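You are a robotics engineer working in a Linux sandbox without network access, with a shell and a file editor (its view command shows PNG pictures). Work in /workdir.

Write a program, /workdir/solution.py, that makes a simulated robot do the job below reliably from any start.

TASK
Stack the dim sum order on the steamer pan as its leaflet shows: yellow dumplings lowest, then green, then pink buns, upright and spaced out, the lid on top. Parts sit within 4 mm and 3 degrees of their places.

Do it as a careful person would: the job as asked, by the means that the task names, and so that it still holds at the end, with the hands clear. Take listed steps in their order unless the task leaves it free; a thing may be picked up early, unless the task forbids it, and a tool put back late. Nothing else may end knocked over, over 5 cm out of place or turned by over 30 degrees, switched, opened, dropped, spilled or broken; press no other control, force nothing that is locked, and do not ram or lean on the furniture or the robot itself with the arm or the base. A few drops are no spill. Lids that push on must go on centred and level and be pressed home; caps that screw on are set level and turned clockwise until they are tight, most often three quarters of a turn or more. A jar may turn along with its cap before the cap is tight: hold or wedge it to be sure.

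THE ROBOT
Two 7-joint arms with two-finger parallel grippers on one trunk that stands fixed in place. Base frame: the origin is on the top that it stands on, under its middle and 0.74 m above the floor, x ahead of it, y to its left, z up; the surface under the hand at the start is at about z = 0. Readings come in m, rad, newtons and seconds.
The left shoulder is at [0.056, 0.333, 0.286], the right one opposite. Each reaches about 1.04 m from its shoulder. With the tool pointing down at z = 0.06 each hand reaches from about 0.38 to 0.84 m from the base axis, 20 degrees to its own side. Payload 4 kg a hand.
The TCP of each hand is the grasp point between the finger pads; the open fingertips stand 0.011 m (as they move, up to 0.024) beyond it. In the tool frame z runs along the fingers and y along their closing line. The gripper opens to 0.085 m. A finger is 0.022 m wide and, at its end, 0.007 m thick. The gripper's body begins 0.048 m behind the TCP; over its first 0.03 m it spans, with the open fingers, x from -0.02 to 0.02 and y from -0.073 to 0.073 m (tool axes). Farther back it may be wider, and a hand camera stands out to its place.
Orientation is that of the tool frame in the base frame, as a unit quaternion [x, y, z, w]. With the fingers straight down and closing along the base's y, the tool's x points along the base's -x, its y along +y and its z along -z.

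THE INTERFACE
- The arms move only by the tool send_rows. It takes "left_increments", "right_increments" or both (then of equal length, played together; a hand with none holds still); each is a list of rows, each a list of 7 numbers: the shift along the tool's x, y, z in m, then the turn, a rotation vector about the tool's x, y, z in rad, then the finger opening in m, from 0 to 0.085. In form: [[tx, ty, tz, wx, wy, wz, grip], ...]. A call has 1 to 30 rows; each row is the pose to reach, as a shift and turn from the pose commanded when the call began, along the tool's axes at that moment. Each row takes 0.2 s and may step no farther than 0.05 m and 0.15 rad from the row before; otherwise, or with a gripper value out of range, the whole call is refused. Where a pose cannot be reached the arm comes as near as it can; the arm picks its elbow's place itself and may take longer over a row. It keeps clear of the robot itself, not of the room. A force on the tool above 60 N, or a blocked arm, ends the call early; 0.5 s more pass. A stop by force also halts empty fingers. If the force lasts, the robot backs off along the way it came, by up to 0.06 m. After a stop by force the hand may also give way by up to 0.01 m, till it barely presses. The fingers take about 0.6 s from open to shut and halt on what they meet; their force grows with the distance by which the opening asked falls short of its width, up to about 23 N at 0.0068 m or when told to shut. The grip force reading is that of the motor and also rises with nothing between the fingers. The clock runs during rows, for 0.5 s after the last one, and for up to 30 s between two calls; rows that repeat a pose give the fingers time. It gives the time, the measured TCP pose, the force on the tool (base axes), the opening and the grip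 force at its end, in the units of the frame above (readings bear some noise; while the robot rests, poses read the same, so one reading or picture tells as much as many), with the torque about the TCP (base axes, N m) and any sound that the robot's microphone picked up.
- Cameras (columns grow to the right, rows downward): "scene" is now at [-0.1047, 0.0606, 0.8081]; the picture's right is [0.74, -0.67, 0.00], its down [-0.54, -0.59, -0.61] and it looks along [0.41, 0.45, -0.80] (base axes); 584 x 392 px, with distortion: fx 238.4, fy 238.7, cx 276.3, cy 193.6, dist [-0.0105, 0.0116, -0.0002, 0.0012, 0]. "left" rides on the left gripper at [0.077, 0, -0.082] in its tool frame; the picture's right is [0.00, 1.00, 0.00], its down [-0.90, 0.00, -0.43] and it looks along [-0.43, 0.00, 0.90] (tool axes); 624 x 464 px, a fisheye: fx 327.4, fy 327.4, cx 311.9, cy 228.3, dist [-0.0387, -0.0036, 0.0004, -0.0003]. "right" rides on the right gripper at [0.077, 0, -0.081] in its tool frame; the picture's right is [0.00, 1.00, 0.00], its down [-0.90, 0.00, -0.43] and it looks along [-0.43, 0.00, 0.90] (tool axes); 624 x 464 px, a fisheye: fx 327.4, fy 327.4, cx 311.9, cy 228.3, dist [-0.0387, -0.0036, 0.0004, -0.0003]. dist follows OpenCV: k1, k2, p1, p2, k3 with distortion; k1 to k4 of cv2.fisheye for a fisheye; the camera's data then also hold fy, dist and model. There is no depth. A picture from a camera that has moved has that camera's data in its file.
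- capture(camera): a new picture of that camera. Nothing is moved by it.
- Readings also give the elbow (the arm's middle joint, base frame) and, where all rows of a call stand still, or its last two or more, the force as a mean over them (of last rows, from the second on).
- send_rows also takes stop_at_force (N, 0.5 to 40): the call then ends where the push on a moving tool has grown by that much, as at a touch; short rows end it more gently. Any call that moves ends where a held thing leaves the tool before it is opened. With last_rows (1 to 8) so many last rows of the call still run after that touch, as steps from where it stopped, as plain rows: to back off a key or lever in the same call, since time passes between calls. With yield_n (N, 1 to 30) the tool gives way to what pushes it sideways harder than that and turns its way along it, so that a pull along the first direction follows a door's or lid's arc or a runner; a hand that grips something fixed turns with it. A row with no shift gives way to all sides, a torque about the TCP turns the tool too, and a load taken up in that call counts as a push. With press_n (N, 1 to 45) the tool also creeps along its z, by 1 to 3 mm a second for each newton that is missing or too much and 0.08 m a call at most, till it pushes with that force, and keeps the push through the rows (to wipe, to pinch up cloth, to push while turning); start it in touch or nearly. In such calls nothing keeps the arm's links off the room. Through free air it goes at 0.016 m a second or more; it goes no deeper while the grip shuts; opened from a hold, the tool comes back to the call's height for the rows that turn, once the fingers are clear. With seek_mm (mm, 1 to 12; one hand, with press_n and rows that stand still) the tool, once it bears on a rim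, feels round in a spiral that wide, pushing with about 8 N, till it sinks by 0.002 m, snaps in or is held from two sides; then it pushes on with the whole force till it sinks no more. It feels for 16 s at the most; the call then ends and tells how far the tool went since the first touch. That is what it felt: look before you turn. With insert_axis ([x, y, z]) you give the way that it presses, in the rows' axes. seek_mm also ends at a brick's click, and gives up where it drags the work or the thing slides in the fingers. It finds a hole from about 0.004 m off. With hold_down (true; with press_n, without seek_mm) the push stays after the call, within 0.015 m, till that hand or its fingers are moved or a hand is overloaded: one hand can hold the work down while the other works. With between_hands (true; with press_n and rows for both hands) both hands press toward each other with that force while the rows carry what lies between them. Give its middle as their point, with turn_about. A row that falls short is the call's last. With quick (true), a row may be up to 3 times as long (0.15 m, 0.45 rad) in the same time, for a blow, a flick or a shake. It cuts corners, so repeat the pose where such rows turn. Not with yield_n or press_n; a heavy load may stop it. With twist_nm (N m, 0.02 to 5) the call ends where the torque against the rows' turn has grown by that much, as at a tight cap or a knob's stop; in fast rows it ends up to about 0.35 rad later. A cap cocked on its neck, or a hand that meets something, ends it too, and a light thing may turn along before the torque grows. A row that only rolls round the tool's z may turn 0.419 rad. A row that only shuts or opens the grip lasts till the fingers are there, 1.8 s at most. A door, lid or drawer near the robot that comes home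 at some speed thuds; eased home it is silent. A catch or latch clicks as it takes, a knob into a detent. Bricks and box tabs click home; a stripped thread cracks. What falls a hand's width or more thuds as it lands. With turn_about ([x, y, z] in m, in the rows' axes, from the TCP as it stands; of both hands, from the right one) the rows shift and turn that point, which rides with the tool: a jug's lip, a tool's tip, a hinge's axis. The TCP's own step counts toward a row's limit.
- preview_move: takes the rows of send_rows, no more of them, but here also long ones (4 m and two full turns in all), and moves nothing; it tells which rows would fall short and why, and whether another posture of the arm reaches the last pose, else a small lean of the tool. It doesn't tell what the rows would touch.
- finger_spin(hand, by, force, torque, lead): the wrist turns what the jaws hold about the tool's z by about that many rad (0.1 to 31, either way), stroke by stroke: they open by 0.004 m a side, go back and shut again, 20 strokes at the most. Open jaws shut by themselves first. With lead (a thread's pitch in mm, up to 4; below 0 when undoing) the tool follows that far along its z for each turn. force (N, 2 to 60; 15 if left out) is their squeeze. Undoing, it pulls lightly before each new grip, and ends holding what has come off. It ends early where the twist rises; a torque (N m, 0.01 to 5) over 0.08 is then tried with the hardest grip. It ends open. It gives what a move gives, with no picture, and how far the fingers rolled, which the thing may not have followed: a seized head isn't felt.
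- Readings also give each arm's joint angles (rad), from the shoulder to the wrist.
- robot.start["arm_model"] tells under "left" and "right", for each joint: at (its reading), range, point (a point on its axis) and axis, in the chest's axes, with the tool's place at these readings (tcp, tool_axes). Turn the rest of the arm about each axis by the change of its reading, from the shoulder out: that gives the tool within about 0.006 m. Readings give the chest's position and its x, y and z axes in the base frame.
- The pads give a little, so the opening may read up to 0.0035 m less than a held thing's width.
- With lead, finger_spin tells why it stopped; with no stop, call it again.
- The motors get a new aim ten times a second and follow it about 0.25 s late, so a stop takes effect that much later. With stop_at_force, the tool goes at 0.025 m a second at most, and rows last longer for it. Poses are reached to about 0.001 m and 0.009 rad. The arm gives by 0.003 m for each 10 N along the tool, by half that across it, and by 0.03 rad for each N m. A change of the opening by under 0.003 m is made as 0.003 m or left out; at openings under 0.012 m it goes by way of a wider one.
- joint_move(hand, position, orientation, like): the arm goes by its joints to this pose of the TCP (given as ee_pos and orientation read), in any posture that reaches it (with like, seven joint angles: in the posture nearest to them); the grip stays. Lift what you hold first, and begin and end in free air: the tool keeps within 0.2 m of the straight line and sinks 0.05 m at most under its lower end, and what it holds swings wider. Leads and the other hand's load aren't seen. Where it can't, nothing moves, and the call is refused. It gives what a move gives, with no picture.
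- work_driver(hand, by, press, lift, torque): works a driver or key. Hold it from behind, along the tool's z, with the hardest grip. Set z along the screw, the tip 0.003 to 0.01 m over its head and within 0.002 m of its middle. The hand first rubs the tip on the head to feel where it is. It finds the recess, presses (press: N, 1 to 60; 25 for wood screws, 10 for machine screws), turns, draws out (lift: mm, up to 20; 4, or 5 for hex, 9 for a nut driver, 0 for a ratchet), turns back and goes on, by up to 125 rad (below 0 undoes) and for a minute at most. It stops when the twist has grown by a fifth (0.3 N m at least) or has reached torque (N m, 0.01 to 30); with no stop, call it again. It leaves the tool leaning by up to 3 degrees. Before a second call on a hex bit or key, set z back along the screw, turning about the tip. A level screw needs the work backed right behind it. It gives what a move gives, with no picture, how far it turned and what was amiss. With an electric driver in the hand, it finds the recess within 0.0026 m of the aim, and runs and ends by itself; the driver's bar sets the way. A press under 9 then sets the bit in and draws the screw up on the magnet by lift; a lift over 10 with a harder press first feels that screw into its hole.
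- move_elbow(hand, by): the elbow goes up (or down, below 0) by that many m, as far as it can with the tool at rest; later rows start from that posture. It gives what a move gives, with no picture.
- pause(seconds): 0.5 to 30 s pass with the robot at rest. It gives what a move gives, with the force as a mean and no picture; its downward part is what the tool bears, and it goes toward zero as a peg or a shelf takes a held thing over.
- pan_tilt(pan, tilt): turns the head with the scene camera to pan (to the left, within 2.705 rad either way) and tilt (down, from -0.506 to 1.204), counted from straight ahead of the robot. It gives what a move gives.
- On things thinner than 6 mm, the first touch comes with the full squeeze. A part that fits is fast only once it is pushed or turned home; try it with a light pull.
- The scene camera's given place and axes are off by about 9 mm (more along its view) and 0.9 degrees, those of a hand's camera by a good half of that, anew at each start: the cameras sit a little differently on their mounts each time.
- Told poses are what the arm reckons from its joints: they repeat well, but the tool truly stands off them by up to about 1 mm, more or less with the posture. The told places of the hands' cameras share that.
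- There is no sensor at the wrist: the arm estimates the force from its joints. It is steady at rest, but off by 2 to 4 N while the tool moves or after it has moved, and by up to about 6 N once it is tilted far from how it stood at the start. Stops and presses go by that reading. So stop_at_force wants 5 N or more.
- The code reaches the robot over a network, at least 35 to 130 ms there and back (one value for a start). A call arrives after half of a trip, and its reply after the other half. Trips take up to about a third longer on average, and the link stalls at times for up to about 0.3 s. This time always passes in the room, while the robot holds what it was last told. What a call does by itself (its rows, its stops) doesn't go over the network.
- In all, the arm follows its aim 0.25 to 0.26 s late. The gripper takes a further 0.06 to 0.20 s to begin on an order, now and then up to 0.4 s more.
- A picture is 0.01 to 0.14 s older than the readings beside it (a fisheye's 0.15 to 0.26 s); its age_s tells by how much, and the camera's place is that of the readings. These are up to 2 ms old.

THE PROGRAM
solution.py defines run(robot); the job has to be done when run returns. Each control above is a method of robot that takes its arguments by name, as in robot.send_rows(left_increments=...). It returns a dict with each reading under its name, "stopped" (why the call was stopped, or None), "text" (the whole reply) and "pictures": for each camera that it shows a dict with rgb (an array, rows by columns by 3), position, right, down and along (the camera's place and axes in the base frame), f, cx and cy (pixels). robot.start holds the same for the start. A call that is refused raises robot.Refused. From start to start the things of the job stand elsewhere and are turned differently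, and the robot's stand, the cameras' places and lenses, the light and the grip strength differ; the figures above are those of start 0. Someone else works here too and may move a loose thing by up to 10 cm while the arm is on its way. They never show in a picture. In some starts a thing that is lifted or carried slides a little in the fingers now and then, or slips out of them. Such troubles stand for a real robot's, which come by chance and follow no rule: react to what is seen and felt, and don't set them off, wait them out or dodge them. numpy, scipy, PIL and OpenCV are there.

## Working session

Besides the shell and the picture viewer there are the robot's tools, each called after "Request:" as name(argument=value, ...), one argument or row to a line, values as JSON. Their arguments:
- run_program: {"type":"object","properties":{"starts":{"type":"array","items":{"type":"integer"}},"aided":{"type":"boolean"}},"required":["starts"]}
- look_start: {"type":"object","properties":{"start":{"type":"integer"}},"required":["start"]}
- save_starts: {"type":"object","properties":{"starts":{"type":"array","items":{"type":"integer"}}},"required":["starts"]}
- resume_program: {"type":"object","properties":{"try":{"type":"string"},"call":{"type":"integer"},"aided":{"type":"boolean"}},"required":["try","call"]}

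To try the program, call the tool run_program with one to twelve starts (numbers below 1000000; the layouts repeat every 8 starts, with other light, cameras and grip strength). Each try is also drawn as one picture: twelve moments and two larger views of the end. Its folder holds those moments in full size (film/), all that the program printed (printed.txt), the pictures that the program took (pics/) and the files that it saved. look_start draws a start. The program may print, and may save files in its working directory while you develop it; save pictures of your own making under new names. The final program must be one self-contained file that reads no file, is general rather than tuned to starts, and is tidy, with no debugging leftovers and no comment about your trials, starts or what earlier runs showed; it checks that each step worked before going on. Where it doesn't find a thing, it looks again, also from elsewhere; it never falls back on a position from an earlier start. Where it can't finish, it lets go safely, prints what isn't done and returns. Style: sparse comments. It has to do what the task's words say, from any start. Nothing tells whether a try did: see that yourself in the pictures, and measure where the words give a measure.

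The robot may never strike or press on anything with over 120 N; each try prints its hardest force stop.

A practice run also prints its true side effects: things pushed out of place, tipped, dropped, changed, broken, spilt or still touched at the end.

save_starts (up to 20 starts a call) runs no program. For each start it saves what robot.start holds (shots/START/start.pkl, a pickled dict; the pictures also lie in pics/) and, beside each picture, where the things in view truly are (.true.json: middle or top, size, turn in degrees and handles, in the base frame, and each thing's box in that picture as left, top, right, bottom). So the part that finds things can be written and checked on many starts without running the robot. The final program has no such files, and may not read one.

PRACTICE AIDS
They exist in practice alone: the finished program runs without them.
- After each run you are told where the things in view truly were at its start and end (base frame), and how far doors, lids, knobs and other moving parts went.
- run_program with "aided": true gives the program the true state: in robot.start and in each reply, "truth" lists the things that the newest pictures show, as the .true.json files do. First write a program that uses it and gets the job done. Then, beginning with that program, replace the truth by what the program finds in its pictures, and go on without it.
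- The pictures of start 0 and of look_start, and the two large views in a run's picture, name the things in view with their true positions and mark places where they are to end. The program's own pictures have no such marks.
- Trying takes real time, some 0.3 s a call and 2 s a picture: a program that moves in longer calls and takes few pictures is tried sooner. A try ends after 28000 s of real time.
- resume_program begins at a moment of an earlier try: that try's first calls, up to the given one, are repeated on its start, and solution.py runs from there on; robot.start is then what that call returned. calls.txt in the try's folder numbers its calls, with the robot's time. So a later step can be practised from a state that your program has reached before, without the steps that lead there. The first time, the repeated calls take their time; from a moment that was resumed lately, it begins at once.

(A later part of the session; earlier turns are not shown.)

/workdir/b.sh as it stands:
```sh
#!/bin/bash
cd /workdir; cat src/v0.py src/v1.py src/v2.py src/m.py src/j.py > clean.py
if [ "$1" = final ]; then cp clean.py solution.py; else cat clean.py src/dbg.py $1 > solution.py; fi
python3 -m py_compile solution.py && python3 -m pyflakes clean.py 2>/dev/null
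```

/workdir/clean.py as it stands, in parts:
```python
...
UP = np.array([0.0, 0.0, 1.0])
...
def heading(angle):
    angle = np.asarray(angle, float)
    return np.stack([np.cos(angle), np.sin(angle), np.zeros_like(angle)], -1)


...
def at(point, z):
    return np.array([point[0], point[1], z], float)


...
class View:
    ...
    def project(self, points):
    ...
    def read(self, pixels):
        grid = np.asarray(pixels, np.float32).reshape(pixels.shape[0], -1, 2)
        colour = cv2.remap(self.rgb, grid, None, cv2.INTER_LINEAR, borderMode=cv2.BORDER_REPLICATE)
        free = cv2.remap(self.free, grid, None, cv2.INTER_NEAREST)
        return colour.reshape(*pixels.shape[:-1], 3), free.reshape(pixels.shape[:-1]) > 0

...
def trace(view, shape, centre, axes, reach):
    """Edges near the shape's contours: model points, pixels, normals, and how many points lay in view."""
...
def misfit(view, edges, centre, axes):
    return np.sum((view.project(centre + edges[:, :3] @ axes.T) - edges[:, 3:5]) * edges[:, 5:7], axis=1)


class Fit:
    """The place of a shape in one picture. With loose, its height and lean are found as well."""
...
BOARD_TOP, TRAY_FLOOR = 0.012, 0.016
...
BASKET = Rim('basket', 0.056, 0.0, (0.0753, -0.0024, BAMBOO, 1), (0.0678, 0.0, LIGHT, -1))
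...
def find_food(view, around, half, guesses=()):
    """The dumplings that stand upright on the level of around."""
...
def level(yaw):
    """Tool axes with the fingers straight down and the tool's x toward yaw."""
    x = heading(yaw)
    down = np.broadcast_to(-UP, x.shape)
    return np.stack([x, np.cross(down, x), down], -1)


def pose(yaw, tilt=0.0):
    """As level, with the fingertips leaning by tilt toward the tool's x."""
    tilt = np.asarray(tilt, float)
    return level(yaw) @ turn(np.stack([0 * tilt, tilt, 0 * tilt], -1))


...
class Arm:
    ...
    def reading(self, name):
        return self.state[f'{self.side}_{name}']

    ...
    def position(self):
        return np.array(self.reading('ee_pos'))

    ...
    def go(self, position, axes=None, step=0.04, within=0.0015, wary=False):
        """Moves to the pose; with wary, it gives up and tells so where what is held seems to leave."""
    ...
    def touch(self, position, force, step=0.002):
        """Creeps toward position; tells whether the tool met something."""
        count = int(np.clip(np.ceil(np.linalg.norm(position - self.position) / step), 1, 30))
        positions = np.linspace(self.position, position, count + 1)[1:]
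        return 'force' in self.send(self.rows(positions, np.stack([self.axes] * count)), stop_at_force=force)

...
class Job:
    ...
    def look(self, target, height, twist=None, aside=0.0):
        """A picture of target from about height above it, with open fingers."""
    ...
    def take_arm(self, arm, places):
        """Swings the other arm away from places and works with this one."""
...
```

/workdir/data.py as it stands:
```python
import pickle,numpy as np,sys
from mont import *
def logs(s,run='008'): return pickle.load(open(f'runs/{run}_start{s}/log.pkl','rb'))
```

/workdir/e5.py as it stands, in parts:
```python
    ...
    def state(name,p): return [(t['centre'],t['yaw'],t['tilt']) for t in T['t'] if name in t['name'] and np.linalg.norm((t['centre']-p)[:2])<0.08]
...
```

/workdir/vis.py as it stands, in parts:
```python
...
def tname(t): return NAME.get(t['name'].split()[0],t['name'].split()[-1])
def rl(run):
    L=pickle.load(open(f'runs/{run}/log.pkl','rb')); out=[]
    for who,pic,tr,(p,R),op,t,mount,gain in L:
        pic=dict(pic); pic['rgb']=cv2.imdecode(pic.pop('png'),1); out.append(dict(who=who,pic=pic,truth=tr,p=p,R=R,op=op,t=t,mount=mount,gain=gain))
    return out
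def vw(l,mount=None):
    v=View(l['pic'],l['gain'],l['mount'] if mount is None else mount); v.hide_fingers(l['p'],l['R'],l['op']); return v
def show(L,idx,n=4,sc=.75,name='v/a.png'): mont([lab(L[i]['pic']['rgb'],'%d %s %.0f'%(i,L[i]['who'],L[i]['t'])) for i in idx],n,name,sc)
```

View /workdir/v/a.png

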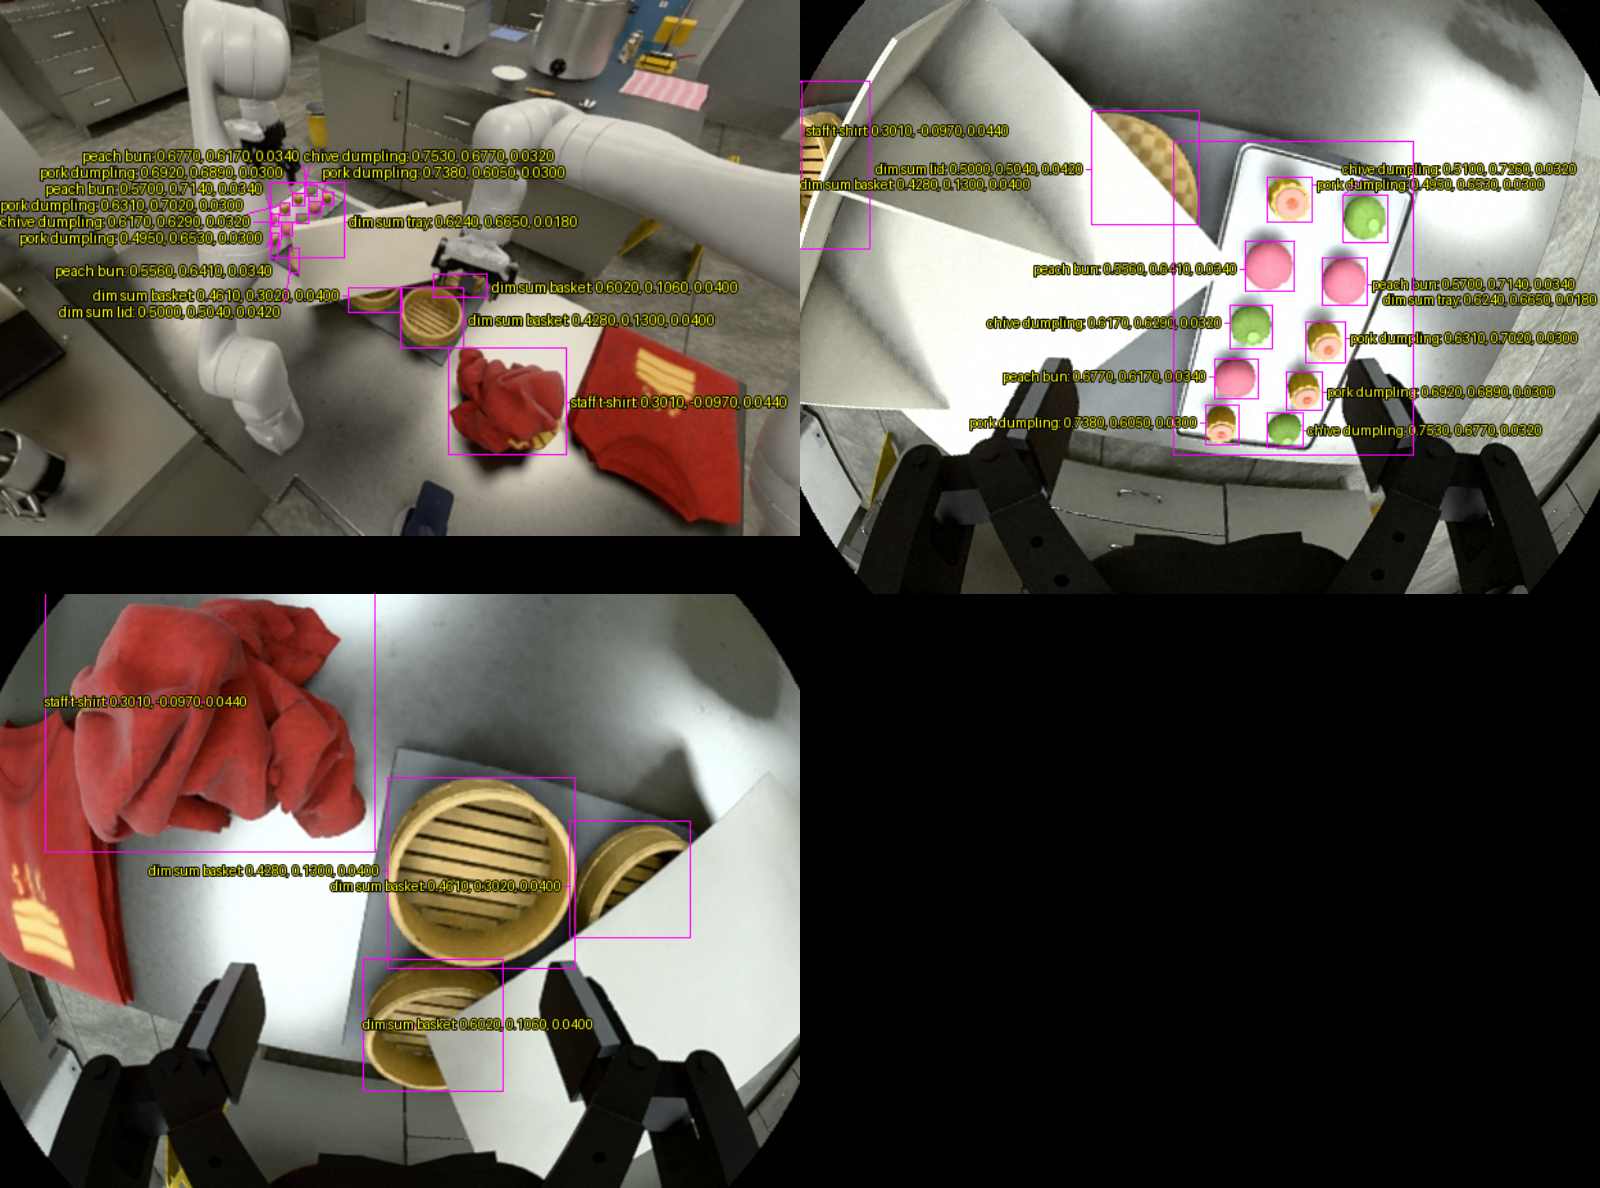

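Request:
run_program(
  starts=[55,56,57,58,59,60,62,63,8,10],
  aided=true,
)

```text
start 55: the program ran to its end; ended at 550 s after 417 calls; force stops 0; side effects: none; picture: runs/029_start55/film.png
truly, at the start (base frame, m): dim sum basket middle [0.269, -0.226, 0.04], turned 35.0 degrees; pork dumpling middle [0.713, 0.04, 0.03], turned 35.0 degrees; pork dumpling middle [0.738, 0.133, 0.03], turned 85.0 degrees; pork dumpling middle [0.703, 0.184, 0.03], turned 135.0 degrees; pork dumpling middle [0.571, 0.243, 0.03], turned -175.0 degrees; dim sum basket middle [0.161, -0.089, 0.04], turned 35.0 degrees; chive dumpling middle [0.774, 0.082, 0.032], turned 35.0 degrees; chive dumpling middle [0.642, 0.141, 0.032], turned 85.0 degrees; chive dumpling middle [0.632, 0.285, 0.032], turned 135.0 degrees; dim sum basket middle [0.304, 0.011, 0.04], turned 35.0 degrees; peach bun middle [0.677, 0.09, 0.034], turned 35.0 degrees; peach bun middle [0.606, 0.192, 0.034], turned 85.0 degrees; peach bun middle [0.667, 0.234, 0.034], turned 135.0 degrees; dim sum lid middle [0.471, 0.131, 0.042], turned 35.0 degrees; dim sum leaflet middle [0.338, 0.308, 0.133], turned 37.0 degrees; dim sum tray middle [0.672, 0.162, 0.018], turned 35.0 degrees
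truly, at the end (base frame, m): dim sum basket middle [0.479, -0.046, 0.122], turned 35.0 degrees; dim sum basket middle [0.479, -0.046, 0.171], turned 35.0 degrees; dim sum basket middle [0.479, -0.046, 0.073], turned 35.0 degrees; dim sum lid middle [0.479, -0.046, 0.222], turned 35.0 degrees; steamer pan middle [0.479, -0.046, 0.032], turned 35.0 degrees; dim sum board middle [0.444, 0.003, 0.006], turned 35.0 degrees; dim sum tray middle [0.672, 0.162, 0.018], turned 35.0 degrees; dim sum leaflet middle [0.338, 0.308, 0.133], turned 37.0 degrees
The order is stacked.
end t 549.5 calls 317 pics 98 elbow 0.092

start 56: the program ran to its end; ended at 542 s after 403 calls; force stops 0; side effects: none; picture: runs/029_start56/film.png
truly, at the start (base frame, m): dim sum basket middle [0.548, 0.223, 0.04], turned 82.0 degrees; pork dumpling middle [0.657, 0.729, 0.03], turned 82.0 degrees; pork dumpling middle [0.606, 0.811, 0.03], turned 132.0 degrees; pork dumpling middle [0.545, 0.82, 0.03], turned -178.0 degrees; pork dumpling middle [0.411, 0.764, 0.03], turned -128.0 degrees; dim sum basket middle [0.375, 0.238, 0.04], turned 82.0 degrees; chive dumpling middle [0.667, 0.802, 0.032], turned 82.0 degrees; chive dumpling middle [0.534, 0.746, 0.032], turned 132.0 degrees; chive dumpling middle [0.422, 0.837, 0.032], turned -178.0 degrees; dim sum basket middle [0.399, 0.411, 0.04], turned 82.0 degrees; peach bun middle [0.596, 0.738, 0.034], turned 82.0 degrees; peach bun middle [0.473, 0.755, 0.034], turned 132.0 degrees; peach bun middle [0.483, 0.828, 0.034], turned -178.0 degrees; dim sum lid middle [0.425, 0.614, 0.042], turned 82.0 degrees; dim sum leaflet middle [0.221, 0.59, 0.133], turned 82.0 degrees; staff t-shirt middle [0.261,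 0.004, 0.044], its own corners (two of the hem, then the upper outer ends) [[0.356, -0.001, 0.004], [0.248, -0.014, 0.002], [0.359, 0.12, 0.012], [0.321, -0.065, 0.001]], the middle of its top edge [0.156, 0.051, 0.005], 12% lying open
truly, at the end (base frame, m): dim sum basket middle [0.559, 0.499, 0.122], turned 81.0 degrees; dim sum basket middle [0.559, 0.5, 0.171], turned 82.0 degrees; dim sum basket middle [0.559, 0.499, 0.073], turned 82.0 degrees; dim sum lid middle [0.56, 0.499, 0.222], turned 82.0 degrees; steamer pan middle [0.56, 0.499, 0.032], turned 82.0 degrees; dim sum board middle [0.501, 0.508, 0.006], turned 82.0 degrees; dim sum leaflet middle [0.221, 0.59, 0.133], turned 82.0 degrees; dim sum tray middle [0.539, 0.783, 0.018], turned 82.0 degrees
The order is stacked.
end t 542.2 calls 303 pics 95 elbow 0.105

start 57: the program ran to its end; ended at 432 s after 326 calls; force stops 0; side effects: none; picture: runs/029_start57/film.png
truly, at the start (base frame, m): dim sum basket middle [0.23, -0.228, 0.04], turned 33.0 degrees; pork dumpling middle [0.681, 0.025, 0.03], turned 33.0 degrees; pork dumpling middle [0.708, 0.118, 0.03], turned 83.0 degrees; pork dumpling middle [0.674, 0.169, 0.03], turned 133.0 degrees; pork dumpling middle [0.544, 0.232, 0.03], turned -177.0 degrees; dim sum basket middle [0.125, -0.088, 0.04], turned 33.0 degrees; chive dumpling middle [0.742, 0.066, 0.032], turned 33.0 degrees; chive dumpling middle [0.612, 0.129, 0.032], turned 83.0 degrees; chive dumpling middle [0.606, 0.273, 0.032], turned 133.0 degrees; dim sum basket middle [0.271, 0.008, 0.04], turned 33.0 degrees; peach bun middle [0.646, 0.077, 0.034], turned 33.0 degrees; peach bun middle [0.578, 0.18, 0.034], turned 83.0 degrees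; peach bun middle [0.64, 0.221, 0.034], turned 133.0 degrees; dim sum lid middle [0.441, 0.123, 0.042], turned 33.0 degrees; dim sum leaflet middle [0.338, 0.31, 0.133], turned 37.0 degrees; dim sum tray middle [0.643, 0.149, 0.018], turned 33.0 degrees
truly, at the end (base frame, m): dim sum basket middle [0.443, -0.054, 0.122], turned 34.0 degrees; dim sum basket middle [0.443, -0.054, 0.171], turned 34.0 degrees; chive dumpling middle [0.478, -0.052, 0.122], turned 42.0 degrees; chive dumpling middle [0.428, -0.085, 0.122], turned -105.0 degrees; chive dumpling middle [0.425, -0.026, 0.122], turned 149.0 degrees; dim sum basket middle [0.444, -0.055, 0.073], turned 34.0 degrees; peach bun middle [0.646, 0.077, 0.034], turned 33.0 degrees; peach bun middle [0.578, 0.18, 0.034], turned 83.0 degrees; peach bun middle [0.64, 0.221, 0.034], turned 133.0 degrees; dim sum lid middle [0.441, 0.123, 0.042], turned 33.0 degrees
Not done: the pink dumplings and all above them (the left hand cannot reach [-0.048 -0.497  0.104]).
end t 431.8 calls 243 pics 77 elbow 0.120

start 58: the simulator could not run this start; take another

start 59: the program ran to its end; ended at 518 s after 398 calls; force stops 0; side effects: none; picture: runs/029_start59/film.png
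truly, at the start (base frame, m): dim sum basket middle [0.574, 0.185, 0.04], turned 80.0 degrees; pork dumpling middle [0.702, 0.686, 0.03], turned 80.0 degrees; pork dumpling middle [0.655, 0.77, 0.03], turned 130.0 degrees; pork dumpling middle [0.594, 0.781, 0.03], turned 180.0 degrees; pork dumpling middle [0.458, 0.731, 0.03], turned -130.0 degrees; dim sum basket middle [0.401, 0.207, 0.04], turned 80.0 degrees; chive dumpling middle [0.716, 0.759, 0.032], turned 80.0 degrees; chive dumpling middle [0.58, 0.709, 0.032], turned 130.0 degrees; chive dumpling middle [0.472, 0.803, 0.032], turned 180.0 degrees; dim sum basket middle [0.432, 0.379, 0.04], turned 80.0 degrees; peach bun middle [0.641, 0.697, 0.034], turned 80.0 degrees; peach bun middle [0.519, 0.72, 0.034], turned 130.0 degrees; peach bun middle [0.533, 0.792, 0.034], turned 180.0 degrees; dim sum lid middle [0.466, 0.581, 0.042], turned 80.0 degrees; dim sum leaflet middle [0.248, 0.59, 0.133], turned 79.0 degrees; staff t-shirt middle [0.278, -0.023, 0.044], its own corners (two of the hem, then the upper outer ends) [[0.372, -0.031, 0.004], [0.264, -0.04, 0.002], [0.38, 0.09, 0.012], [0.336, -0.094, 0.001]], the middle of its top edge [0.175, 0.029, 0.005], 12% lying open
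truly, at the end (base frame, m): dim sum basket middle [0.597, 0.461, 0.122], turned 80.0 degrees; dim sum basket middle [0.596, 0.46, 0.171], turned 80.0 degrees; dim sum basket middle [0.596, 0.46, 0.073], turned 80.0 degrees; dim sum lid middle [0.597, 0.461, 0.222], turned 80.0 degrees; steamer pan middle [0.596, 0.461, 0.032], turned 80.0 degrees; dim sum board middle [0.537, 0.471, 0.006], turned 80.0 degrees; dim sum tray middle [0.587, 0.745, 0.018], turned 80.0 degrees; dim sum leaflet middle [0.248, 0.59, 0.133], turned 79.0 degrees
The order is stacked.
end t 517.5 calls 299 pics 93 elbow 0.103

start 60: the program ran to its end; ended at 499 s after 382 calls; force stops 0; side effects: none; picture: runs/029_start60/film.png
truly, at the start (base frame, m): dim sum basket middle [0.572, 0.184, 0.04], turned 78.0 degrees; pork dumpling middle [0.716, 0.681, 0.03], turned 78.0 degrees; pork dumpling middle [0.671, 0.766, 0.03], turned 128.0 degrees; pork dumpling middle [0.611, 0.779, 0.03], turned 178.0 degrees; pork dumpling middle [0.474, 0.733, 0.03], turned -132.0 degrees; dim sum basket middle [0.4, 0.211, 0.04], turned 78.0 degrees; chive dumpling middle [0.732, 0.753, 0.032], turned 78.0 degrees; chive dumpling middle [0.595, 0.707, 0.032], turned 128.0 degrees; chive dumpling middle [0.489, 0.805, 0.032], turned 178.0 degrees; dim sum basket middle [0.436, 0.382, 0.04], turned 78.0 degrees; peach bun middle [0.656, 0.694, 0.034], turned 78.0 degrees; peach bun middle [0.534, 0.72, 0.034], turned 128.0 degrees; peach bun middle [0.55, 0.792, 0.034], turned 178.0 degrees; dim sum lid middle [0.476, 0.583, 0.042], turned 78.0 degrees; staff t-shirt middle [0.27, -0.015, 0.044], its own corners (two of the hem, then the upper outer ends) [[0.364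, -0.026, 0.004], [0.255, -0.031, 0.002], [0.375, 0.095, 0.012], [0.325, -0.088, 0.001]], the middle of its top edge [0.168, 0.04, 0.005], 12% lying open; dim sum leaflet middle [0.259, 0.617, 0.133], turned 72.0 degrees
truly, at the end (base frame, m): dim sum basket middle [0.603, 0.459, 0.122], turned 78.0 degrees; dim sum basket middle [0.603, 0.458, 0.171], turned 78.0 degrees; dim sum basket middle [0.603, 0.459, 0.073], turned 78.0 degrees; dim sum lid middle [0.603, 0.459, 0.222], turned 78.0 degrees; steamer pan middle [0.603, 0.458, 0.032], turned 78.0 degrees; dim sum board middle [0.544, 0.471, 0.006], turned 78.0 degrees; dim sum tray middle [0.603, 0.743, 0.018], turned 78.0 degrees; dim sum leaflet middle [0.259, 0.617, 0.133], turned 72.0 degrees
The order is stacked.
end t 499.0 calls 284 pics 93 elbow 0.110

start 62: the program ran to its end; ended at 497 s after 383 calls; force stops 0; side effects: none; picture: runs/029_start62/film.png
truly, at the start (base frame, m): dim sum basket middle [0.6, 0.128, 0.04], turned 81.0 degrees; pork dumpling middle [0.717, 0.632, 0.03], turned 81.0 degrees; pork dumpling middle [0.668, 0.715, 0.03], turned 131.0 degrees; pork dumpling middle [0.606, 0.725, 0.03], turned -179.0 degrees; pork dumpling middle [0.472, 0.671, 0.03], turned -129.0 degrees; dim sum basket middle [0.426, 0.146, 0.04], turned 81.0 degrees; chive dumpling middle [0.729, 0.705, 0.032], turned 81.0 degrees; chive dumpling middle [0.595, 0.652, 0.032], turned 131.0 degrees; chive dumpling middle [0.484, 0.744, 0.032], turned -179.0 degrees; dim sum basket middle [0.454, 0.319, 0.04], turned 81.0 degrees; peach bun middle [0.656, 0.642, 0.034], turned 81.0 degrees; peach bun middle [0.533, 0.661, 0.034], turned 131.0 degrees; peach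 bun middle [0.545, 0.734, 0.034], turned -179.0 degrees; dim sum lid middle [0.483, 0.522, 0.042], turned 81.0 degrees; folded staff t-shirt middle [0.433, -0.367, 0.029], turned 82.0 degrees; folded staff t-shirt middle [0.439, -0.362, 0.01], turned 80.0 degrees
truly, at the end (base frame, m): dim sum basket middle [0.616, 0.405, 0.122], turned 81.0 degrees; dim sum basket middle [0.615, 0.405, 0.171], turned 81.0 degrees; dim sum basket middle [0.616, 0.404, 0.073], turned 81.0 degrees; dim sum lid middle [0.616, 0.405, 0.222], turned 81.0 degrees; steamer pan middle [0.616, 0.404, 0.032], turned 81.0 degrees; dim sum board middle [0.557, 0.414, 0.006], turned 81.0 degrees; dim sum tray middle [0.601, 0.688, 0.018], turned 81.0 degrees; dim sum leaflet middle [0.253, 0.365, 0.133], turned 87.0 degrees; folded staff t-shirt middle [0.433, -0.367, 0.029], turned 82.0 degrees
The order is stacked.
end t 497.4 calls 286 pics 92 elbow 0.110

start 63: the program ran to its end; ended at 556 s after 430 calls; force stops 0; side effects: none; picture: runs/029_start63/film.png
truly, at the start (base frame, m): dim sum basket middle [0.269, -0.226, 0.04], turned 35.0 degrees; pork dumpling middle [0.713, 0.04, 0.03], turned 35.0 degrees; pork dumpling middle [0.738, 0.133, 0.03], turned 85.0 degrees; pork dumpling middle [0.703, 0.184, 0.03], turned 135.0 degrees; pork dumpling middle [0.571, 0.243, 0.03], turned -175.0 degrees; dim sum basket middle [0.161, -0.089, 0.04], turned 35.0 degrees; chive dumpling middle [0.774, 0.082, 0.032], turned 35.0 degrees; chive dumpling middle [0.642, 0.141, 0.032], turned 85.0 degrees; chive dumpling middle [0.632, 0.285, 0.032], turned 135.0 degrees; dim sum basket middle [0.304, 0.011, 0.04], turned 35.0 degrees; peach bun middle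 [0.677, 0.09, 0.034], turned 35.0 degrees; peach bun middle [0.606, 0.192, 0.034], turned 85.0 degrees; peach bun middle [0.667, 0.234, 0.034], turned 135.0 degrees; dim sum lid middle [0.471, 0.131, 0.042], turned 35.0 degrees; dim sum leaflet middle [0.338, 0.308, 0.133], turned 37.0 degrees; dim sum board middle [0.444, 0.003, 0.006], turned 35.0 degrees
truly, at the end (base frame, m): dim sum basket middle [0.479, -0.047, 0.122], turned 35.0 degrees; dim sum basket middle [0.479, -0.046, 0.171], turned 35.0 degrees; dim sum basket middle [0.479, -0.046, 0.073], turned 35.0 degrees; dim sum lid middle [0.48, -0.047, 0.222], turned 35.0 degrees; steamer pan middle [0.479, -0.046, 0.032], turned 35.0 degrees; dim sum board middle [0.444, 0.003, 0.006], turned 35.0 degrees; dim sum tray middle [0.672, 0.162, 0.018], turned 35.0 degrees; dim sum leaflet middle [0.338, 0.308, 0.133], turned 37.0 degrees
The order is stacked.
end t 556.3 calls 326 pics 100 elbow 0.081

start 8: the program ran to its end; ended at 289 s after 218 calls; force stops 0; side effects: none; picture: runs/029_start8/film.png
truly, at the start (base frame, m): dim sum basket middle [0.548, 0.223, 0.04], turned 82.0 degrees; pork dumpling middle [0.657, 0.729, 0.03], turned 82.0 degrees; pork dumpling middle [0.606, 0.811, 0.03], turned 132.0 degrees; pork dumpling middle [0.544, 0.82, 0.03], turned -178.0 degrees; pork dumpling middle [0.411, 0.764, 0.03], turned -128.0 degrees; dim sum basket middle [0.375, 0.238, 0.04], turned 82.0 degrees; chive dumpling middle [0.667, 0.803, 0.032], turned 82.0 degrees; chive dumpling middle [0.534, 0.747, 0.032], turned 132.0 degrees; chive dumpling middle [0.421, 0.837, 0.032], turned -178.0 degrees; dim sum basket middle [0.399, 0.411, 0.04], turned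 82.0 degrees; peach bun middle [0.595, 0.738, 0.034], turned 82.0 degrees; peach bun middle [0.472, 0.755, 0.034], turned 132.0 degrees; peach bun middle [0.483, 0.828, 0.034], turned -178.0 degrees; dim sum lid middle [0.424, 0.614, 0.042], turned 82.0 degrees; staff t-shirt middle [0.261, 0.004, 0.044], its own corners (two of the hem, then the upper outer ends) [[0.356, -0.001, 0.004], [0.248, -0.014, 0.002], [0.359, 0.121, 0.012], [0.322, -0.065, 0.001]], the middle of its top edge [0.156, 0.051, 0.005], 12% lying open; dim sum leaflet middle [0.221, 0.59, 0.133], turned 82.0 degrees
truly, at the end (base frame, m): dim sum basket middle [0.561, 0.499, 0.122], turned 82.0 degrees; pork dumpling middle [0.539, 0.527, 0.071], turned -175.0 degrees; pork dumpling middle [0.579, 0.474, 0.071], turned 56.0 degrees; pork dumpling middle [0.532, 0.479, 0.071], turned 176.0 degrees; dim sum basket middle [0.375, 0.238, 0.04], turned 82.0 degrees; chive dumpling middle [0.582, 0.526, 0.122], turned 82.0 degrees; chive dumpling middle [0.534, 0.747, 0.032], turned 132.0 degrees; chive dumpling middle [0.421, 0.837, 0.032], turned -178.0 degrees; dim sum basket middle [0.56, 0.501, 0.073], turned 81.0 degrees; peach bun middle [0.595, 0.738, 0.034], turned 82.0 degrees; peach bun middle [0.472, 0.755, 0.034], turned 132.0 degrees; peach bun middle [0.483, 0.828, 0.034], turned -178.0 degrees; dim sum lid middle [0.424, 0.614, 0.042], turned 82.0 degrees; steamer pan middle [0.56, 0.5, 0.032], turned 82.0 degrees; dim sum board middle [0.5, 0.508, 0.006], turned 82.0 degrees; dim sum leaflet middle [0.221, 0.59, 0.133], turned 82.0 degrees
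Not done: the green dumplings and all above them (the stack is not in sight).
end t 289.2 calls 158 pics 55 elbow 0.104

start 10: the program ran to its end; ended at 535 s after 405 calls; force stops 0; side effects: none; picture: runs/029_start10/film.png
truly, at the start (base frame, m): dim sum basket middle [0.581, 0.152, 0.04], turned 78.0 degrees; pork dumpling middle [0.725, 0.649, 0.03], turned 78.0 degrees; pork dumpling middle [0.68, 0.734, 0.03], turned 128.0 degrees; pork dumpling middle [0.619, 0.747, 0.03], turned 178.0 degrees; pork dumpling middle [0.482, 0.701, 0.03], turned -132.0 degrees; dim sum basket middle [0.409, 0.179, 0.04], turned 78.0 degrees; chive dumpling middle [0.74, 0.721, 0.032], turned 78.0 degrees; chive dumpling middle [0.604, 0.675, 0.032], turned 128.0 degrees; chive dumpling middle [0.498, 0.773, 0.032], turned 178.0 degrees; dim sum basket middle [0.445, 0.35, 0.04], turned 78.0 degrees; peach bun middle [0.664, 0.662, 0.034], turned 78.0 degrees; peach bun middle [0.543, 0.688, 0.034], turned 128.0 degrees; peach bun middle [0.558, 0.76, 0.034], turned 178.0 degrees; dim sum lid middle [0.485, 0.551, 0.042], turned 78.0 degrees; folded staff t-shirt middle [0.388, -0.334, 0.029], turned 79.0 degrees; folded staff t-shirt middle [0.395, -0.329, 0.01], turned 77.0 degrees
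truly, at the end (base frame, m): dim sum basket middle [0.612, 0.427, 0.122], turned 78.0 degrees; dim sum basket middle [0.612, 0.427, 0.171], turned 78.0 degrees; dim sum basket middle [0.613, 0.427, 0.073], turned 78.0 degrees; dim sum lid middle [0.613, 0.429, 0.222], turned 78.0 degrees; steamer pan middle [0.612, 0.427, 0.032], turned 78.0 degrees; dim sum board middle [0.553, 0.439, 0.006], turned 78.0 degrees; dim sum tray middle [0.611, 0.711, 0.018], turned 78.0 degrees; dim sum leaflet middle [0.256, 0.579, 0.133], turned 84.0 degrees
The order is stacked.
end t 534.5 calls 303 pics 98 elbow 0.118
```

```bash
cd /workdir; python3 ev.py 029; for s in 57 8 10; do echo == $s; cut -c1-220 runs/029_start$s/notes.txt; done; cat vis.py
```

```text
029_start8     b1(+0,+1|-1) b2(+1,-1|+0) y4 2.2/1.9 t0 g1 1.4/0.1 t0
029_start10    b1(+1,+0|+0) b2(+0,+0|+0) b3(+0,+0|+0) lid(+1,+2|+0) y4 1.0/1.9 t0 g3 1.5/1.5 t0 p3 2.0/2.0 t0
029_start55    b1(+0,+0|+0) b2(+0,+0|+0) b3(+0,+0|+0) lid(+0,+0|+0) y4 1.2/1.2 t0 g3 2.4/2.4 t0 p3 1.2/1.2 t0
029_start56    b1(-1,+0|+0) b2(-1,+0|-1) b3(-1,+1|+0) lid(+0,+0|+0) y4 1.6/1.4 t0 g3 1.2/1.2 t0 p3 1.2/2.1 t0
029_start57    b1(+0,-1|+1) b2(-1,+0|+1) b3(-1,+0|+1) y4 1.3/1.6 t0 g3 0.8/1.3 t0
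029_start59    b1(+0,-1|+0) b2(+1,+0|+0) b3(+0,-1|+0) lid(+1,+0|+0) y4 1.0/1.3 t0 g3 1.1/1.7 t0 p3 1.0/1.3 t0
029_start60    b1(+0,+1|+0) b2(+0,+1|+0) b3(+0,+0|+0) lid(+0,+1|+0) y4 1.3/1.5 t0 g3 2.5/1.7 t0 p3 1.0/1.0 t0
029_start62    b1(+0,+0|+0) b2(+0,+1|+0) b3(-1,+1|+0) lid(+0,+1|+0) y4 1.4/1.4 t0 g3 1.6/1.7 t0 p3 1.4/1.5 t0
029_start63    b1(+0,+0|+0) b2(+0,-1|+0) b3(+0,+0|+0) lid(+1,-1|+0) y4 1.6/1.6 t0 g3 2.0/1.0 t0 p3 1.5/1.5 t0
== 57
  39.0 mount left [-1.2, -2.7, -1.4, -1.8, 3.7, -6.7] 13
  71.7 survey dir 33.3 pan [443.8, -54.6, 52.0] 16 pics 11
 107.4 STACKED basket [-0.4, -0.9, 49.0] 0.3 true-est [0.6, 0.4, -0.0] yaw 34.0 tilt 0
 156.7 yellow set from [478.0, -59.0, 57.0] tilt 0.10 sq 0.065 stray
 247.8 filled yellow [0.7, 0.4, 0.6, 0.5] ['[-0.6, 0.2, -0.0]', '[1.0, 0.9, -0.0]', '[0.3, 0.4, -0.0]', '[0.8, -0.2, -0.0]']
 282.9 STACKED basket [-1.3, -0.5, 98.0] 0.2 true-est [0.5, 0.9, -0.0] yaw 34.0 tilt 0
 387.0 filled green [1.1, 0.3, 0.7] ['[0.7, -0.1, 0.5]', '[0.2, 0.3, 0.5]', '[0.6, 0.6, 0.5]']
 424.2 STACKED basket [-1.4, 0.1, 147.0] 0.2 true-est [0.5, 0.3, 0.0] yaw 34.0 tilt 0
 427.7 SHORT left hand out of reach, approached as far as the arm can: row 13 (row 13: the arm would meet the other arm; short by 0.032 m and 0.105 rad)
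 428.5 SHORT left hand out of reach, approached as far as the arm can: row 1 (row 1: the arm would meet the other arm; short by 0.01 m and 0.035 rad)
 429.2 SHORT left hand out of reach, approached as far as the arm can: row 1 (row 1: the arm would meet the other arm; short by 0.01 m and 0.035 rad)
 430.0 SHORT left hand out of reach, approached as far as the arm can: row 1 (row 1: the arm would meet the other arm; short by 0.01 m and 0.035 rad)
== 8
  30.6 mount left [-3.0, -1.3, -9.8, -3.7, -1.9, -0.1] 13
  56.0 survey dir 81.7 pan [559.7, 499.1, 52.0] 14 pics 9
  90.2 STACKED basket [-0.4, 1.8, 49.0] -0.1 true-est [0.6, -0.0, -0.0] yaw 81.0 tilt 0
 217.5 filled yellow [1.2, 1.0, 1.4, 0.4] ['[-0.3, -0.2, -0.0]', '[-0.3, -0.2, -0.0]', '[-1.3, 1.8, -0.0]', '[-0.3, 0.8, -0.0]']
 251.8 STACKED basket [1.0, 0.2, 98.0] 0.2 true-est [0.2, -0.4, -0.0] yaw 82.0 tilt 0
== 10
  35.9 mount left [2.7, -7.8, -0.3, 8.3, 5.4, 1.9] 15
  52.8 survey dir 78.0 pan [611.6, 426.9, 52.0] 14 pics 8
  83.0 STACKED basket [0.5, -0.2, 49.0] 0.3 true-est [0.8, 0.4, -0.0] yaw 78.0 tilt 0
 200.9 filled yellow [1.4, 1.0, 0.6, 1.8] ['[0.8, -0.3, -0.0]', '[0.8, 0.2, -0.0]', '[0.4, 0.2, -0.0]', '[-0.7, -0.2, -0.0]']
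 235.2 STACKED basket [-0.6, -0.9, 98.0] -0.1 true-est [0.9, 1.1, -0.0] yaw 78.0 tilt 0
 321.6 green set from [636.0, 450.0, 106.0] tilt 0.15 sq 0.065 stray
 351.3 filled green [0.9, 1.2, 1.5] ['[-0.1, -0.6, 0.5]', '[0.8, 0.2, 0.5]', '[0.5, -1.0, 0.5]']
 387.6 STACKED basket [-0.9, -0.8, 147.0] -0.2 true-est [1.2, 1.0, 0.0] yaw 78.0 tilt 0
 494.0 filled pink [0.5, 1.5, 1.6] ['[0.0, 0.4, 0.5]', '[1.8, -0.9, 0.5]', '[-0.5, -1.0, 0.5]']
 533.0 STACKED lid [0.2, 0.8, 160.5] -0.5 true-est [1.1, 1.4, -0.0] yaw 78.0 tilt 0
for f in ('v0','v1','v2'): exec(open(f'src/{f}.py').read())
from data import *
import time
np.set_printoptions(precision=4,suppress=True,linewidth=170)
def mk(l,gain=None,mount=None):
    tag,c,tr,(p,R),op=l
    v=View(c,gain,mount); v.hide_fingers(p,R,op); return v
NAME={'pork':'yellow','chive':'green','peach':'pink'}
def tname(t): return NAME.get(t['name'].split()[0],t['name'].split()[-1])
def rl(run):
    L=pickle.load(open(f'runs/{run}/log.pkl','rb')); out=[]
    for who,pic,tr,(p,R),op,t,mount,gain in L:
        pic=dict(pic); pic['rgb']=cv2.imdecode(pic.pop('png'),1); out.append(dict(who=who,pic=pic,truth=tr,p=p,R=R,op=op,t=t,mount=mount,gain=gain))
    return out
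def vw(l,mount=None):
    v=View(l['pic'],l['gain'],l['mount'] if mount is None else mount); v.hide_fingers(l['p'],l['R'],l['op']); return v
def show(L,idx,n=4,sc=.75,name='v/a.png'): mont([lab(L[i]['pic']['rgb'],'%d %s %.0f'%(i,L[i]['who'],L[i]['t'])) for i in idx],n,name,sc)
```

```bash
cd /workdir; cat > t26.py <<'E'
exec(open('vis.py').read())
L=rl('029_start8'); print(len(L))
for i in range(len(L)-6,len(L)):
    l=L[i]; v=vw(l)
    c=np.array([.5607,.4993,.150])
    f=Fit(v,BASKET,c); print(i,l['who'],f.support,f.visible,(f.centre-c)*1e3,[(np.sum(f.edges[:,7]==k)) for k in (0,1)])
L2=rl('029_start57')
idx=[]
for i,l in enumerate(L2[:14]):
    if l['mount'] is None: l['mount']=L2[-1]['mount']
    v=vw(l); half=min(.9*v.position[2],.36)
    for t in find_food(v,at(v.position,TRAY_FLOOR),half):
        if t.centre[0]<.5: print(i,t.shape.name,t.centre,t.fit.support,v.project(t.centre)); idx.append(i)
show(L+L2,[len(L)-3,len(L)-2,len(L)-1]+[len(L)+i for i in idx[:1]],2,1.0)
E
python3 t26.py
```

```text
55
49 move_dumpling/new 0.0 0.0 [0. 0. 0.] [np.int64(0), np.int64(0)]
50 move_dumpling/new 0.746268656716418 0.5583333333333333 [ 0.3364 -0.473   0.    ] [np.int64(45), np.int64(55)]
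51 set_down/move_dumpling 0.7459016393442623 0.5083333333333333 [ 0.3    -0.9575  0.    ] [np.int64(34), np.int64(57)]
52 look/look_at_stack 0.5875 1.0 [ 0.357  -1.0717  0.    ] [np.int64(67), np.int64(74)]
53 look/look_at_stack 0.675 1.0 [0.7808 1.2335 0.    ] [np.int64(96), np.int64(66)]
54 look/look_at_stack 0.525 1.0 [-0.1212 -1.6495  0.    ] [np.int64(57), np.int64(69)]
6 pink [ 0.0193 -0.1433  0.016 ] 0.5833333333333334 [268.9384 310.3171]
6 pink [-0.0491 -0.5043  0.016 ] 0.6451612903225806 [491.5359 312.9372]
```

View /workdir/v/a.png

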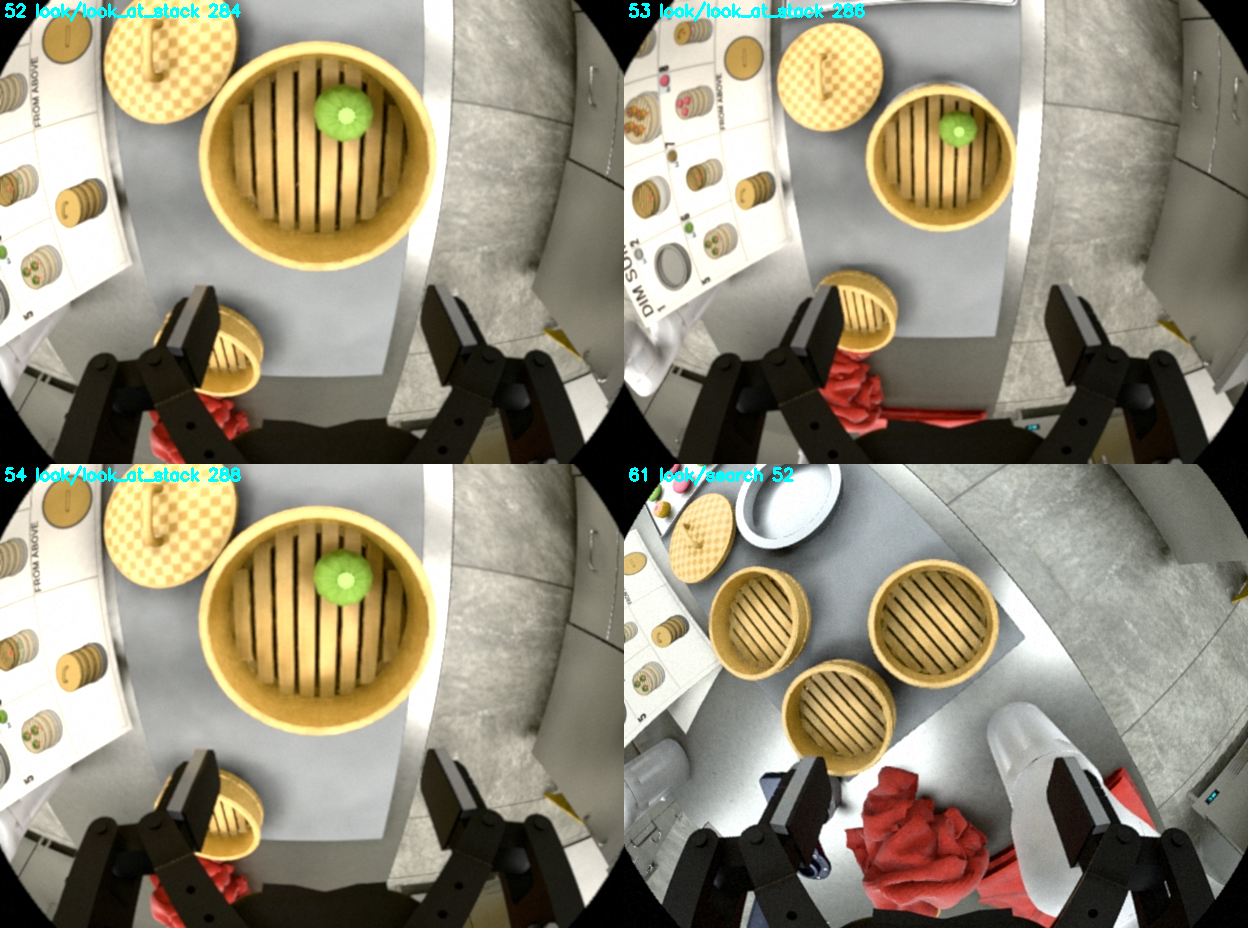

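```bash
cd /workdir; grep -h mount runs/0*_start8/notes.txt; cat > t26.py <<'E'
exec(open('vis.py').read())
import glob
for run in sorted(glob.glob('runs/029*')):
    try: L=rl(run[5:])
    except: continue
    o=[]
    for i,l in enumerate(L):
        if 'look_at_stack' not in l['who']: continue
        v=vw(l)
        b=max([t for t in l['truth'] if tname(t)=='basket'],key=lambda t:t['centre'][2])
        c=np.array(b['centre'])+.028*UP
        f=Fit(v,BASKET,c); g=Fit(v,BASKET,c,loose=True)
        e,_,_=trace(v,BASKET,g.centre*[1,1,0]+c*[0,0,1],np.eye(3),.002); r=misfit(v,e,g.centre*[1,1,0]+c*[0,0,1],np.eye(3))
        o.append([f.support,g.support,(g.centre[2]-c[2])*1e3,np.median(r[e[:,7]==0]),np.median(r[e[:,7]==1])])
    o=np.array(o); print(run[5:],'sup min/med %.2f %.2f'%(o[:,0].min(),np.median(o[:,0])),'loose %.2f'%o[:,1].min(),'dz',o[:,2].round(1),'res',np.median(o[:,3:],0).round(2))
E
python3 t26.py
```

```text
  28.6 mount left [-3.0, -1.2, -12.0, -5.4, -4.8, 1.0] 13
  27.8 mount left [-3.3, 0.3, -12.2, -1.4, -5.1, -0.6] 13
  28.9 mount left [-2.6, -1.3, -12.1, -6.0, -5.2, 2.1] 13
  30.6 mount left [-3.0, -1.3, -9.8, -3.7, -1.9, -0.1] 13
029_start10 sup min/med 0.93 0.97 loose 0.95 dz [ 0.7  0.3  0.2  0.6  0.2  0.6 -0.5  0.6  0.7  0.2 -0.1] res [-0.07  0.51]
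029_start55 sup min/med 0.96 0.99 loose 0.96 dz [-1.4 -0.7 -1.2 -0.6 -0.9 -1.6 -0.6 -1.5 -1.5 -1. ] res [ 0.66 -0.31]
029_start56 sup min/med 0.85 0.99 loose 0.95 dz [-0.3 -0.8 -0.5 -0.8  0.1 -0.3 -0.2 -0.8 -1.7 -0.8] res [ 0.43 -0.12]
029_start57 sup min/med 0.96 0.99 loose 0.96 dz [-0.5 -0.3 -0.1 -1.4  0.6 -0.6 -0.9 -1. ] res [ 0.22 -0.08]
029_start59 sup min/med 0.90 0.98 loose 0.92 dz [-0.5  0.2 -1.4 -1.1 -0.9 -0.9  0.2 -1.3 -0.3 -0.6] res [ 0.54 -0.05]
029_start60 sup min/med 0.94 0.98 loose 0.96 dz [-0.5  0.4 -0.5 -0.  -0.3  0.2 -0.1  0.1 -0.4 -0.5] res [0.22 0.13]
029_start62 sup min/med 0.91 0.99 loose 0.94 dz [-0.7 -0.8 -0.7 -1.2 -1.  -1.3 -0.6 -1.4 -0.3 -0.7] res [ 0.6  -0.12]
029_start63 sup min/med 0.97 0.99 loose 0.97 dz [-0.5 -0.5 -0.4 -1.5 -0.6 -1.7 -0.6 -1.1 -1.2 -0.6] res [ 0.32 -0.33]
029_start8 sup min/med 0.53 0.85 loose 0.91 dz [-1.5 -1.4 -2.5 -2.3 -1.9 -1.2 -2.  -3.3 -2.5] res [ 0.71 -0.86]
```

```bash
cd /workdir; cat > e18.py <<'E'


def _work(self):
    arm=self.arms[0]
    self.take_arm(arm,[np.array([.5,.3,0])])
    self.look(np.array([.56,.35,.05]),.45)
    T=lambda n:[t for t in self.state['truth'] if n in t['name']]
    print(T('leaflet'),T('pan'))
    if T('leaflet') and T('leaflet')[0]['tilt']>30:
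        for p in ([.45,.25],[.68,.25],[.68,.5],[.45,.5]): self.look(at(p,.05),.42)
        arm.grip=0.0
        a=pose(0,0.2)
        arm.go([.82,.36,.35],a,within=.01); arm.go([.82,.36,.10],a,within=.01)
        for k in range(6):
            r=arm.touch(arm.position+[-.035,0,0],25,.005); print(r,arm.position,arm.reading('contact_force'))
        arm.go(arm.position+[.02,0,0]); arm.go(at(arm.position,.35),within=.01)
    else:
        c=np.array(T('pan')[0]['centre']); y=np.radians(T('pan')[0]['yaw'])
        arm.grip=0.0
        arm.go(at(c,.2),level(1.0)); arm.go(at(c,.055))
        arm.go(at(c+.17*heading(y),.055),step=.01); arm.go(at(c+.15*heading(y),.055)); arm.go(at(arm.position,.35))
    self.look(np.array([.56,.35,.05]),.45)
    print(T('leaflet'),T('pan'))
Job.work=_work
E
./b.sh e18.py; echo ok
```

```text
ok
```

Request:
run_program(
  starts=[5,3],
  aided=true,
)

```text
start 5: the program ran to its end; ended at 30 s after 19 calls; force stops 0; side effects: none; picture: runs/030_start5/film.png
truly, at the start (base frame, m): dim sum basket middle [0.601, 0.106, 0.04], turned 78.0 degrees; pork dumpling middle [0.738, 0.605, 0.03], turned 79.0 degrees; pork dumpling middle [0.631, 0.702, 0.03], turned 179.0 degrees; pork dumpling middle [0.495, 0.653, 0.03], turned -131.0 degrees; dim sum basket middle [0.428, 0.13, 0.04], turned 79.0 degrees; chive dumpling middle [0.753, 0.677, 0.032], turned 79.0 degrees; chive dumpling middle [0.616, 0.629, 0.032], turned 129.0 degrees; chive dumpling middle [0.509, 0.726, 0.032], turned 179.0 degrees; dim sum basket middle [0.461, 0.302, 0.04], turned 79.0 degrees; peach bun middle [0.677, 0.617, 0.034], turned 79.0 degrees; peach bun middle [0.556, 0.641, 0.034], turned 129.0 degrees; peach bun middle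 [0.57, 0.714, 0.034], turned 179.0 degrees; dim sum lid middle [0.5, 0.504, 0.042], turned 79.0 degrees; staff t-shirt middle [0.301, -0.097, 0.044], its own corners (two of the hem, then the upper outer ends) [[0.395, -0.106, 0.004], [0.287, -0.113, 0.002], [0.405, 0.014, 0.012], [0.358, -0.169, 0.001]], the middle of its top edge [0.199, -0.043, 0.005], 12% lying open; dim sum leaflet middle [0.564, 0.354, 0.089], turned 130.0 degrees; dim sum board middle [0.569, 0.393, 0.006], turned 79.0 degrees
truly, at the end (base frame, m): dim sum basket middle [0.601, 0.106, 0.04], turned 78.0 degrees; pork dumpling middle [0.738, 0.605, 0.03], turned 79.0 degrees; pork dumpling middle [0.692, 0.69, 0.03], turned 129.0 degrees; pork dumpling middle [0.631, 0.702, 0.03], turned 179.0 degrees; pork dumpling middle [0.495, 0.653, 0.03], turned -131.0 degrees; dim sum basket middle [0.428, 0.13, 0.04], turned 79.0 degrees; chive dumpling middle [0.753, 0.677, 0.032], turned 79.0 degrees; chive dumpling middle [0.616, 0.629, 0.032], turned 129.0 degrees; chive dumpling middle [0.509, 0.726, 0.032], turned 179.0 degrees; dim sum basket middle [0.461, 0.302, 0.04], turned 79.0 degrees; peach bun middle [0.677, 0.617, 0.034], turned 79.0 degrees; peach bun middle [0.556, 0.641, 0.034], turned 129.0 degrees; peach bun middle [0.57, 0.714, 0.034], turned 179.0 degrees; dim sum lid middle [0.5, 0.504, 0.042], turned 79.0 degrees; dim sum leaflet middle [0.564, 0.354, 0.089], turned 130.0 degrees; steamer pan middle [0.628, 0.381, 0.032], turned 79.0 degrees
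[{'name': 'dim sum leaflet', 'centre': [0.564, 0.354, 0.089], 'size': [0.42, 0.193, 0.265], 'yaw': 130.0, 'tilt': 120, 'foot_top_z': [-0.062, 0.239]}] []
Not done: the whole order (the left hand cannot reach [0.82 0.36 0.35]).
end t 29.7 calls 13 pics 5 elbow 0.105

start 3: the program ran to its end; ended at 30 s after 14 calls; force stops 0; side effects: none; picture: runs/030_start3/film.png
truly, at the start (base frame, m): dim sum basket middle [0.574, 0.185, 0.04], turned 80.0 degrees; pork dumpling middle [0.702, 0.686, 0.03], turned 80.0 degrees; pork dumpling middle [0.655, 0.77, 0.03], turned 130.0 degrees; pork dumpling middle [0.594, 0.781, 0.03], turned 180.0 degrees; pork dumpling middle [0.458, 0.731, 0.03], turned -130.0 degrees; dim sum basket middle [0.401, 0.207, 0.04], turned 80.0 degrees; chive dumpling middle [0.716, 0.759, 0.032], turned 80.0 degrees; chive dumpling middle [0.58, 0.709, 0.032], turned 130.0 degrees; chive dumpling middle [0.472, 0.803, 0.032], turned 180.0 degrees; dim sum basket middle [0.432, 0.379, 0.04], turned 80.0 degrees; peach bun middle [0.641, 0.697, 0.034], turned 80.0 degrees; peach bun middle [0.519, 0.72, 0.034], turned 130.0 degrees; peach bun middle [0.533, 0.792, 0.034], turned 180.0 degrees; dim sum lid middle [0.466, 0.581, 0.042], turned 80.0 degrees; dim sum leaflet middle [0.248, 0.59, 0.133], turned 79.0 degrees; dim sum board middle [0.537, 0.471, 0.006], turned 80.0 degrees
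truly, at the end (base frame, m): dim sum basket middle [0.574, 0.185, 0.04], turned 80.0 degrees; pork dumpling middle [0.702, 0.686, 0.03], turned 80.0 degrees; pork dumpling middle [0.655, 0.77, 0.03], turned 130.0 degrees; pork dumpling middle [0.594, 0.781, 0.03], turned 180.0 degrees; pork dumpling middle [0.458, 0.731, 0.03], turned -130.0 degrees; dim sum basket middle [0.401, 0.207, 0.04], turned 80.0 degrees; chive dumpling middle [0.716, 0.759, 0.032], turned 80.0 degrees; chive dumpling middle [0.58, 0.709, 0.032], turned 130.0 degrees; chive dumpling middle [0.472, 0.804, 0.032], turned 180.0 degrees; dim sum basket middle [0.432, 0.379, 0.04], turned 80.0 degrees; peach bun middle [0.641, 0.697, 0.034], turned 80.0 degrees; peach bun middle [0.519, 0.72, 0.034], turned 130.0 degrees; peach bun middle [0.533, 0.792, 0.034], turned 180.0 degrees; dim sum lid middle [0.465, 0.582, 0.042], turned 81.0 degrees; dim sum board middle [0.537, 0.471, 0.006], turned 80.0 degrees
[] [{'name': 'steamer pan', 'centre': [0.596, 0.461, 0.032], 'size': [0.164, 0.164, 0.04], 'yaw': 80.0, 'tilt': 0, 'foot_top_z': [0.012, 0.052]}]
[] []
The order is stacked.
end t 30.0 calls 11 pics 2 elbow 0.097
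```

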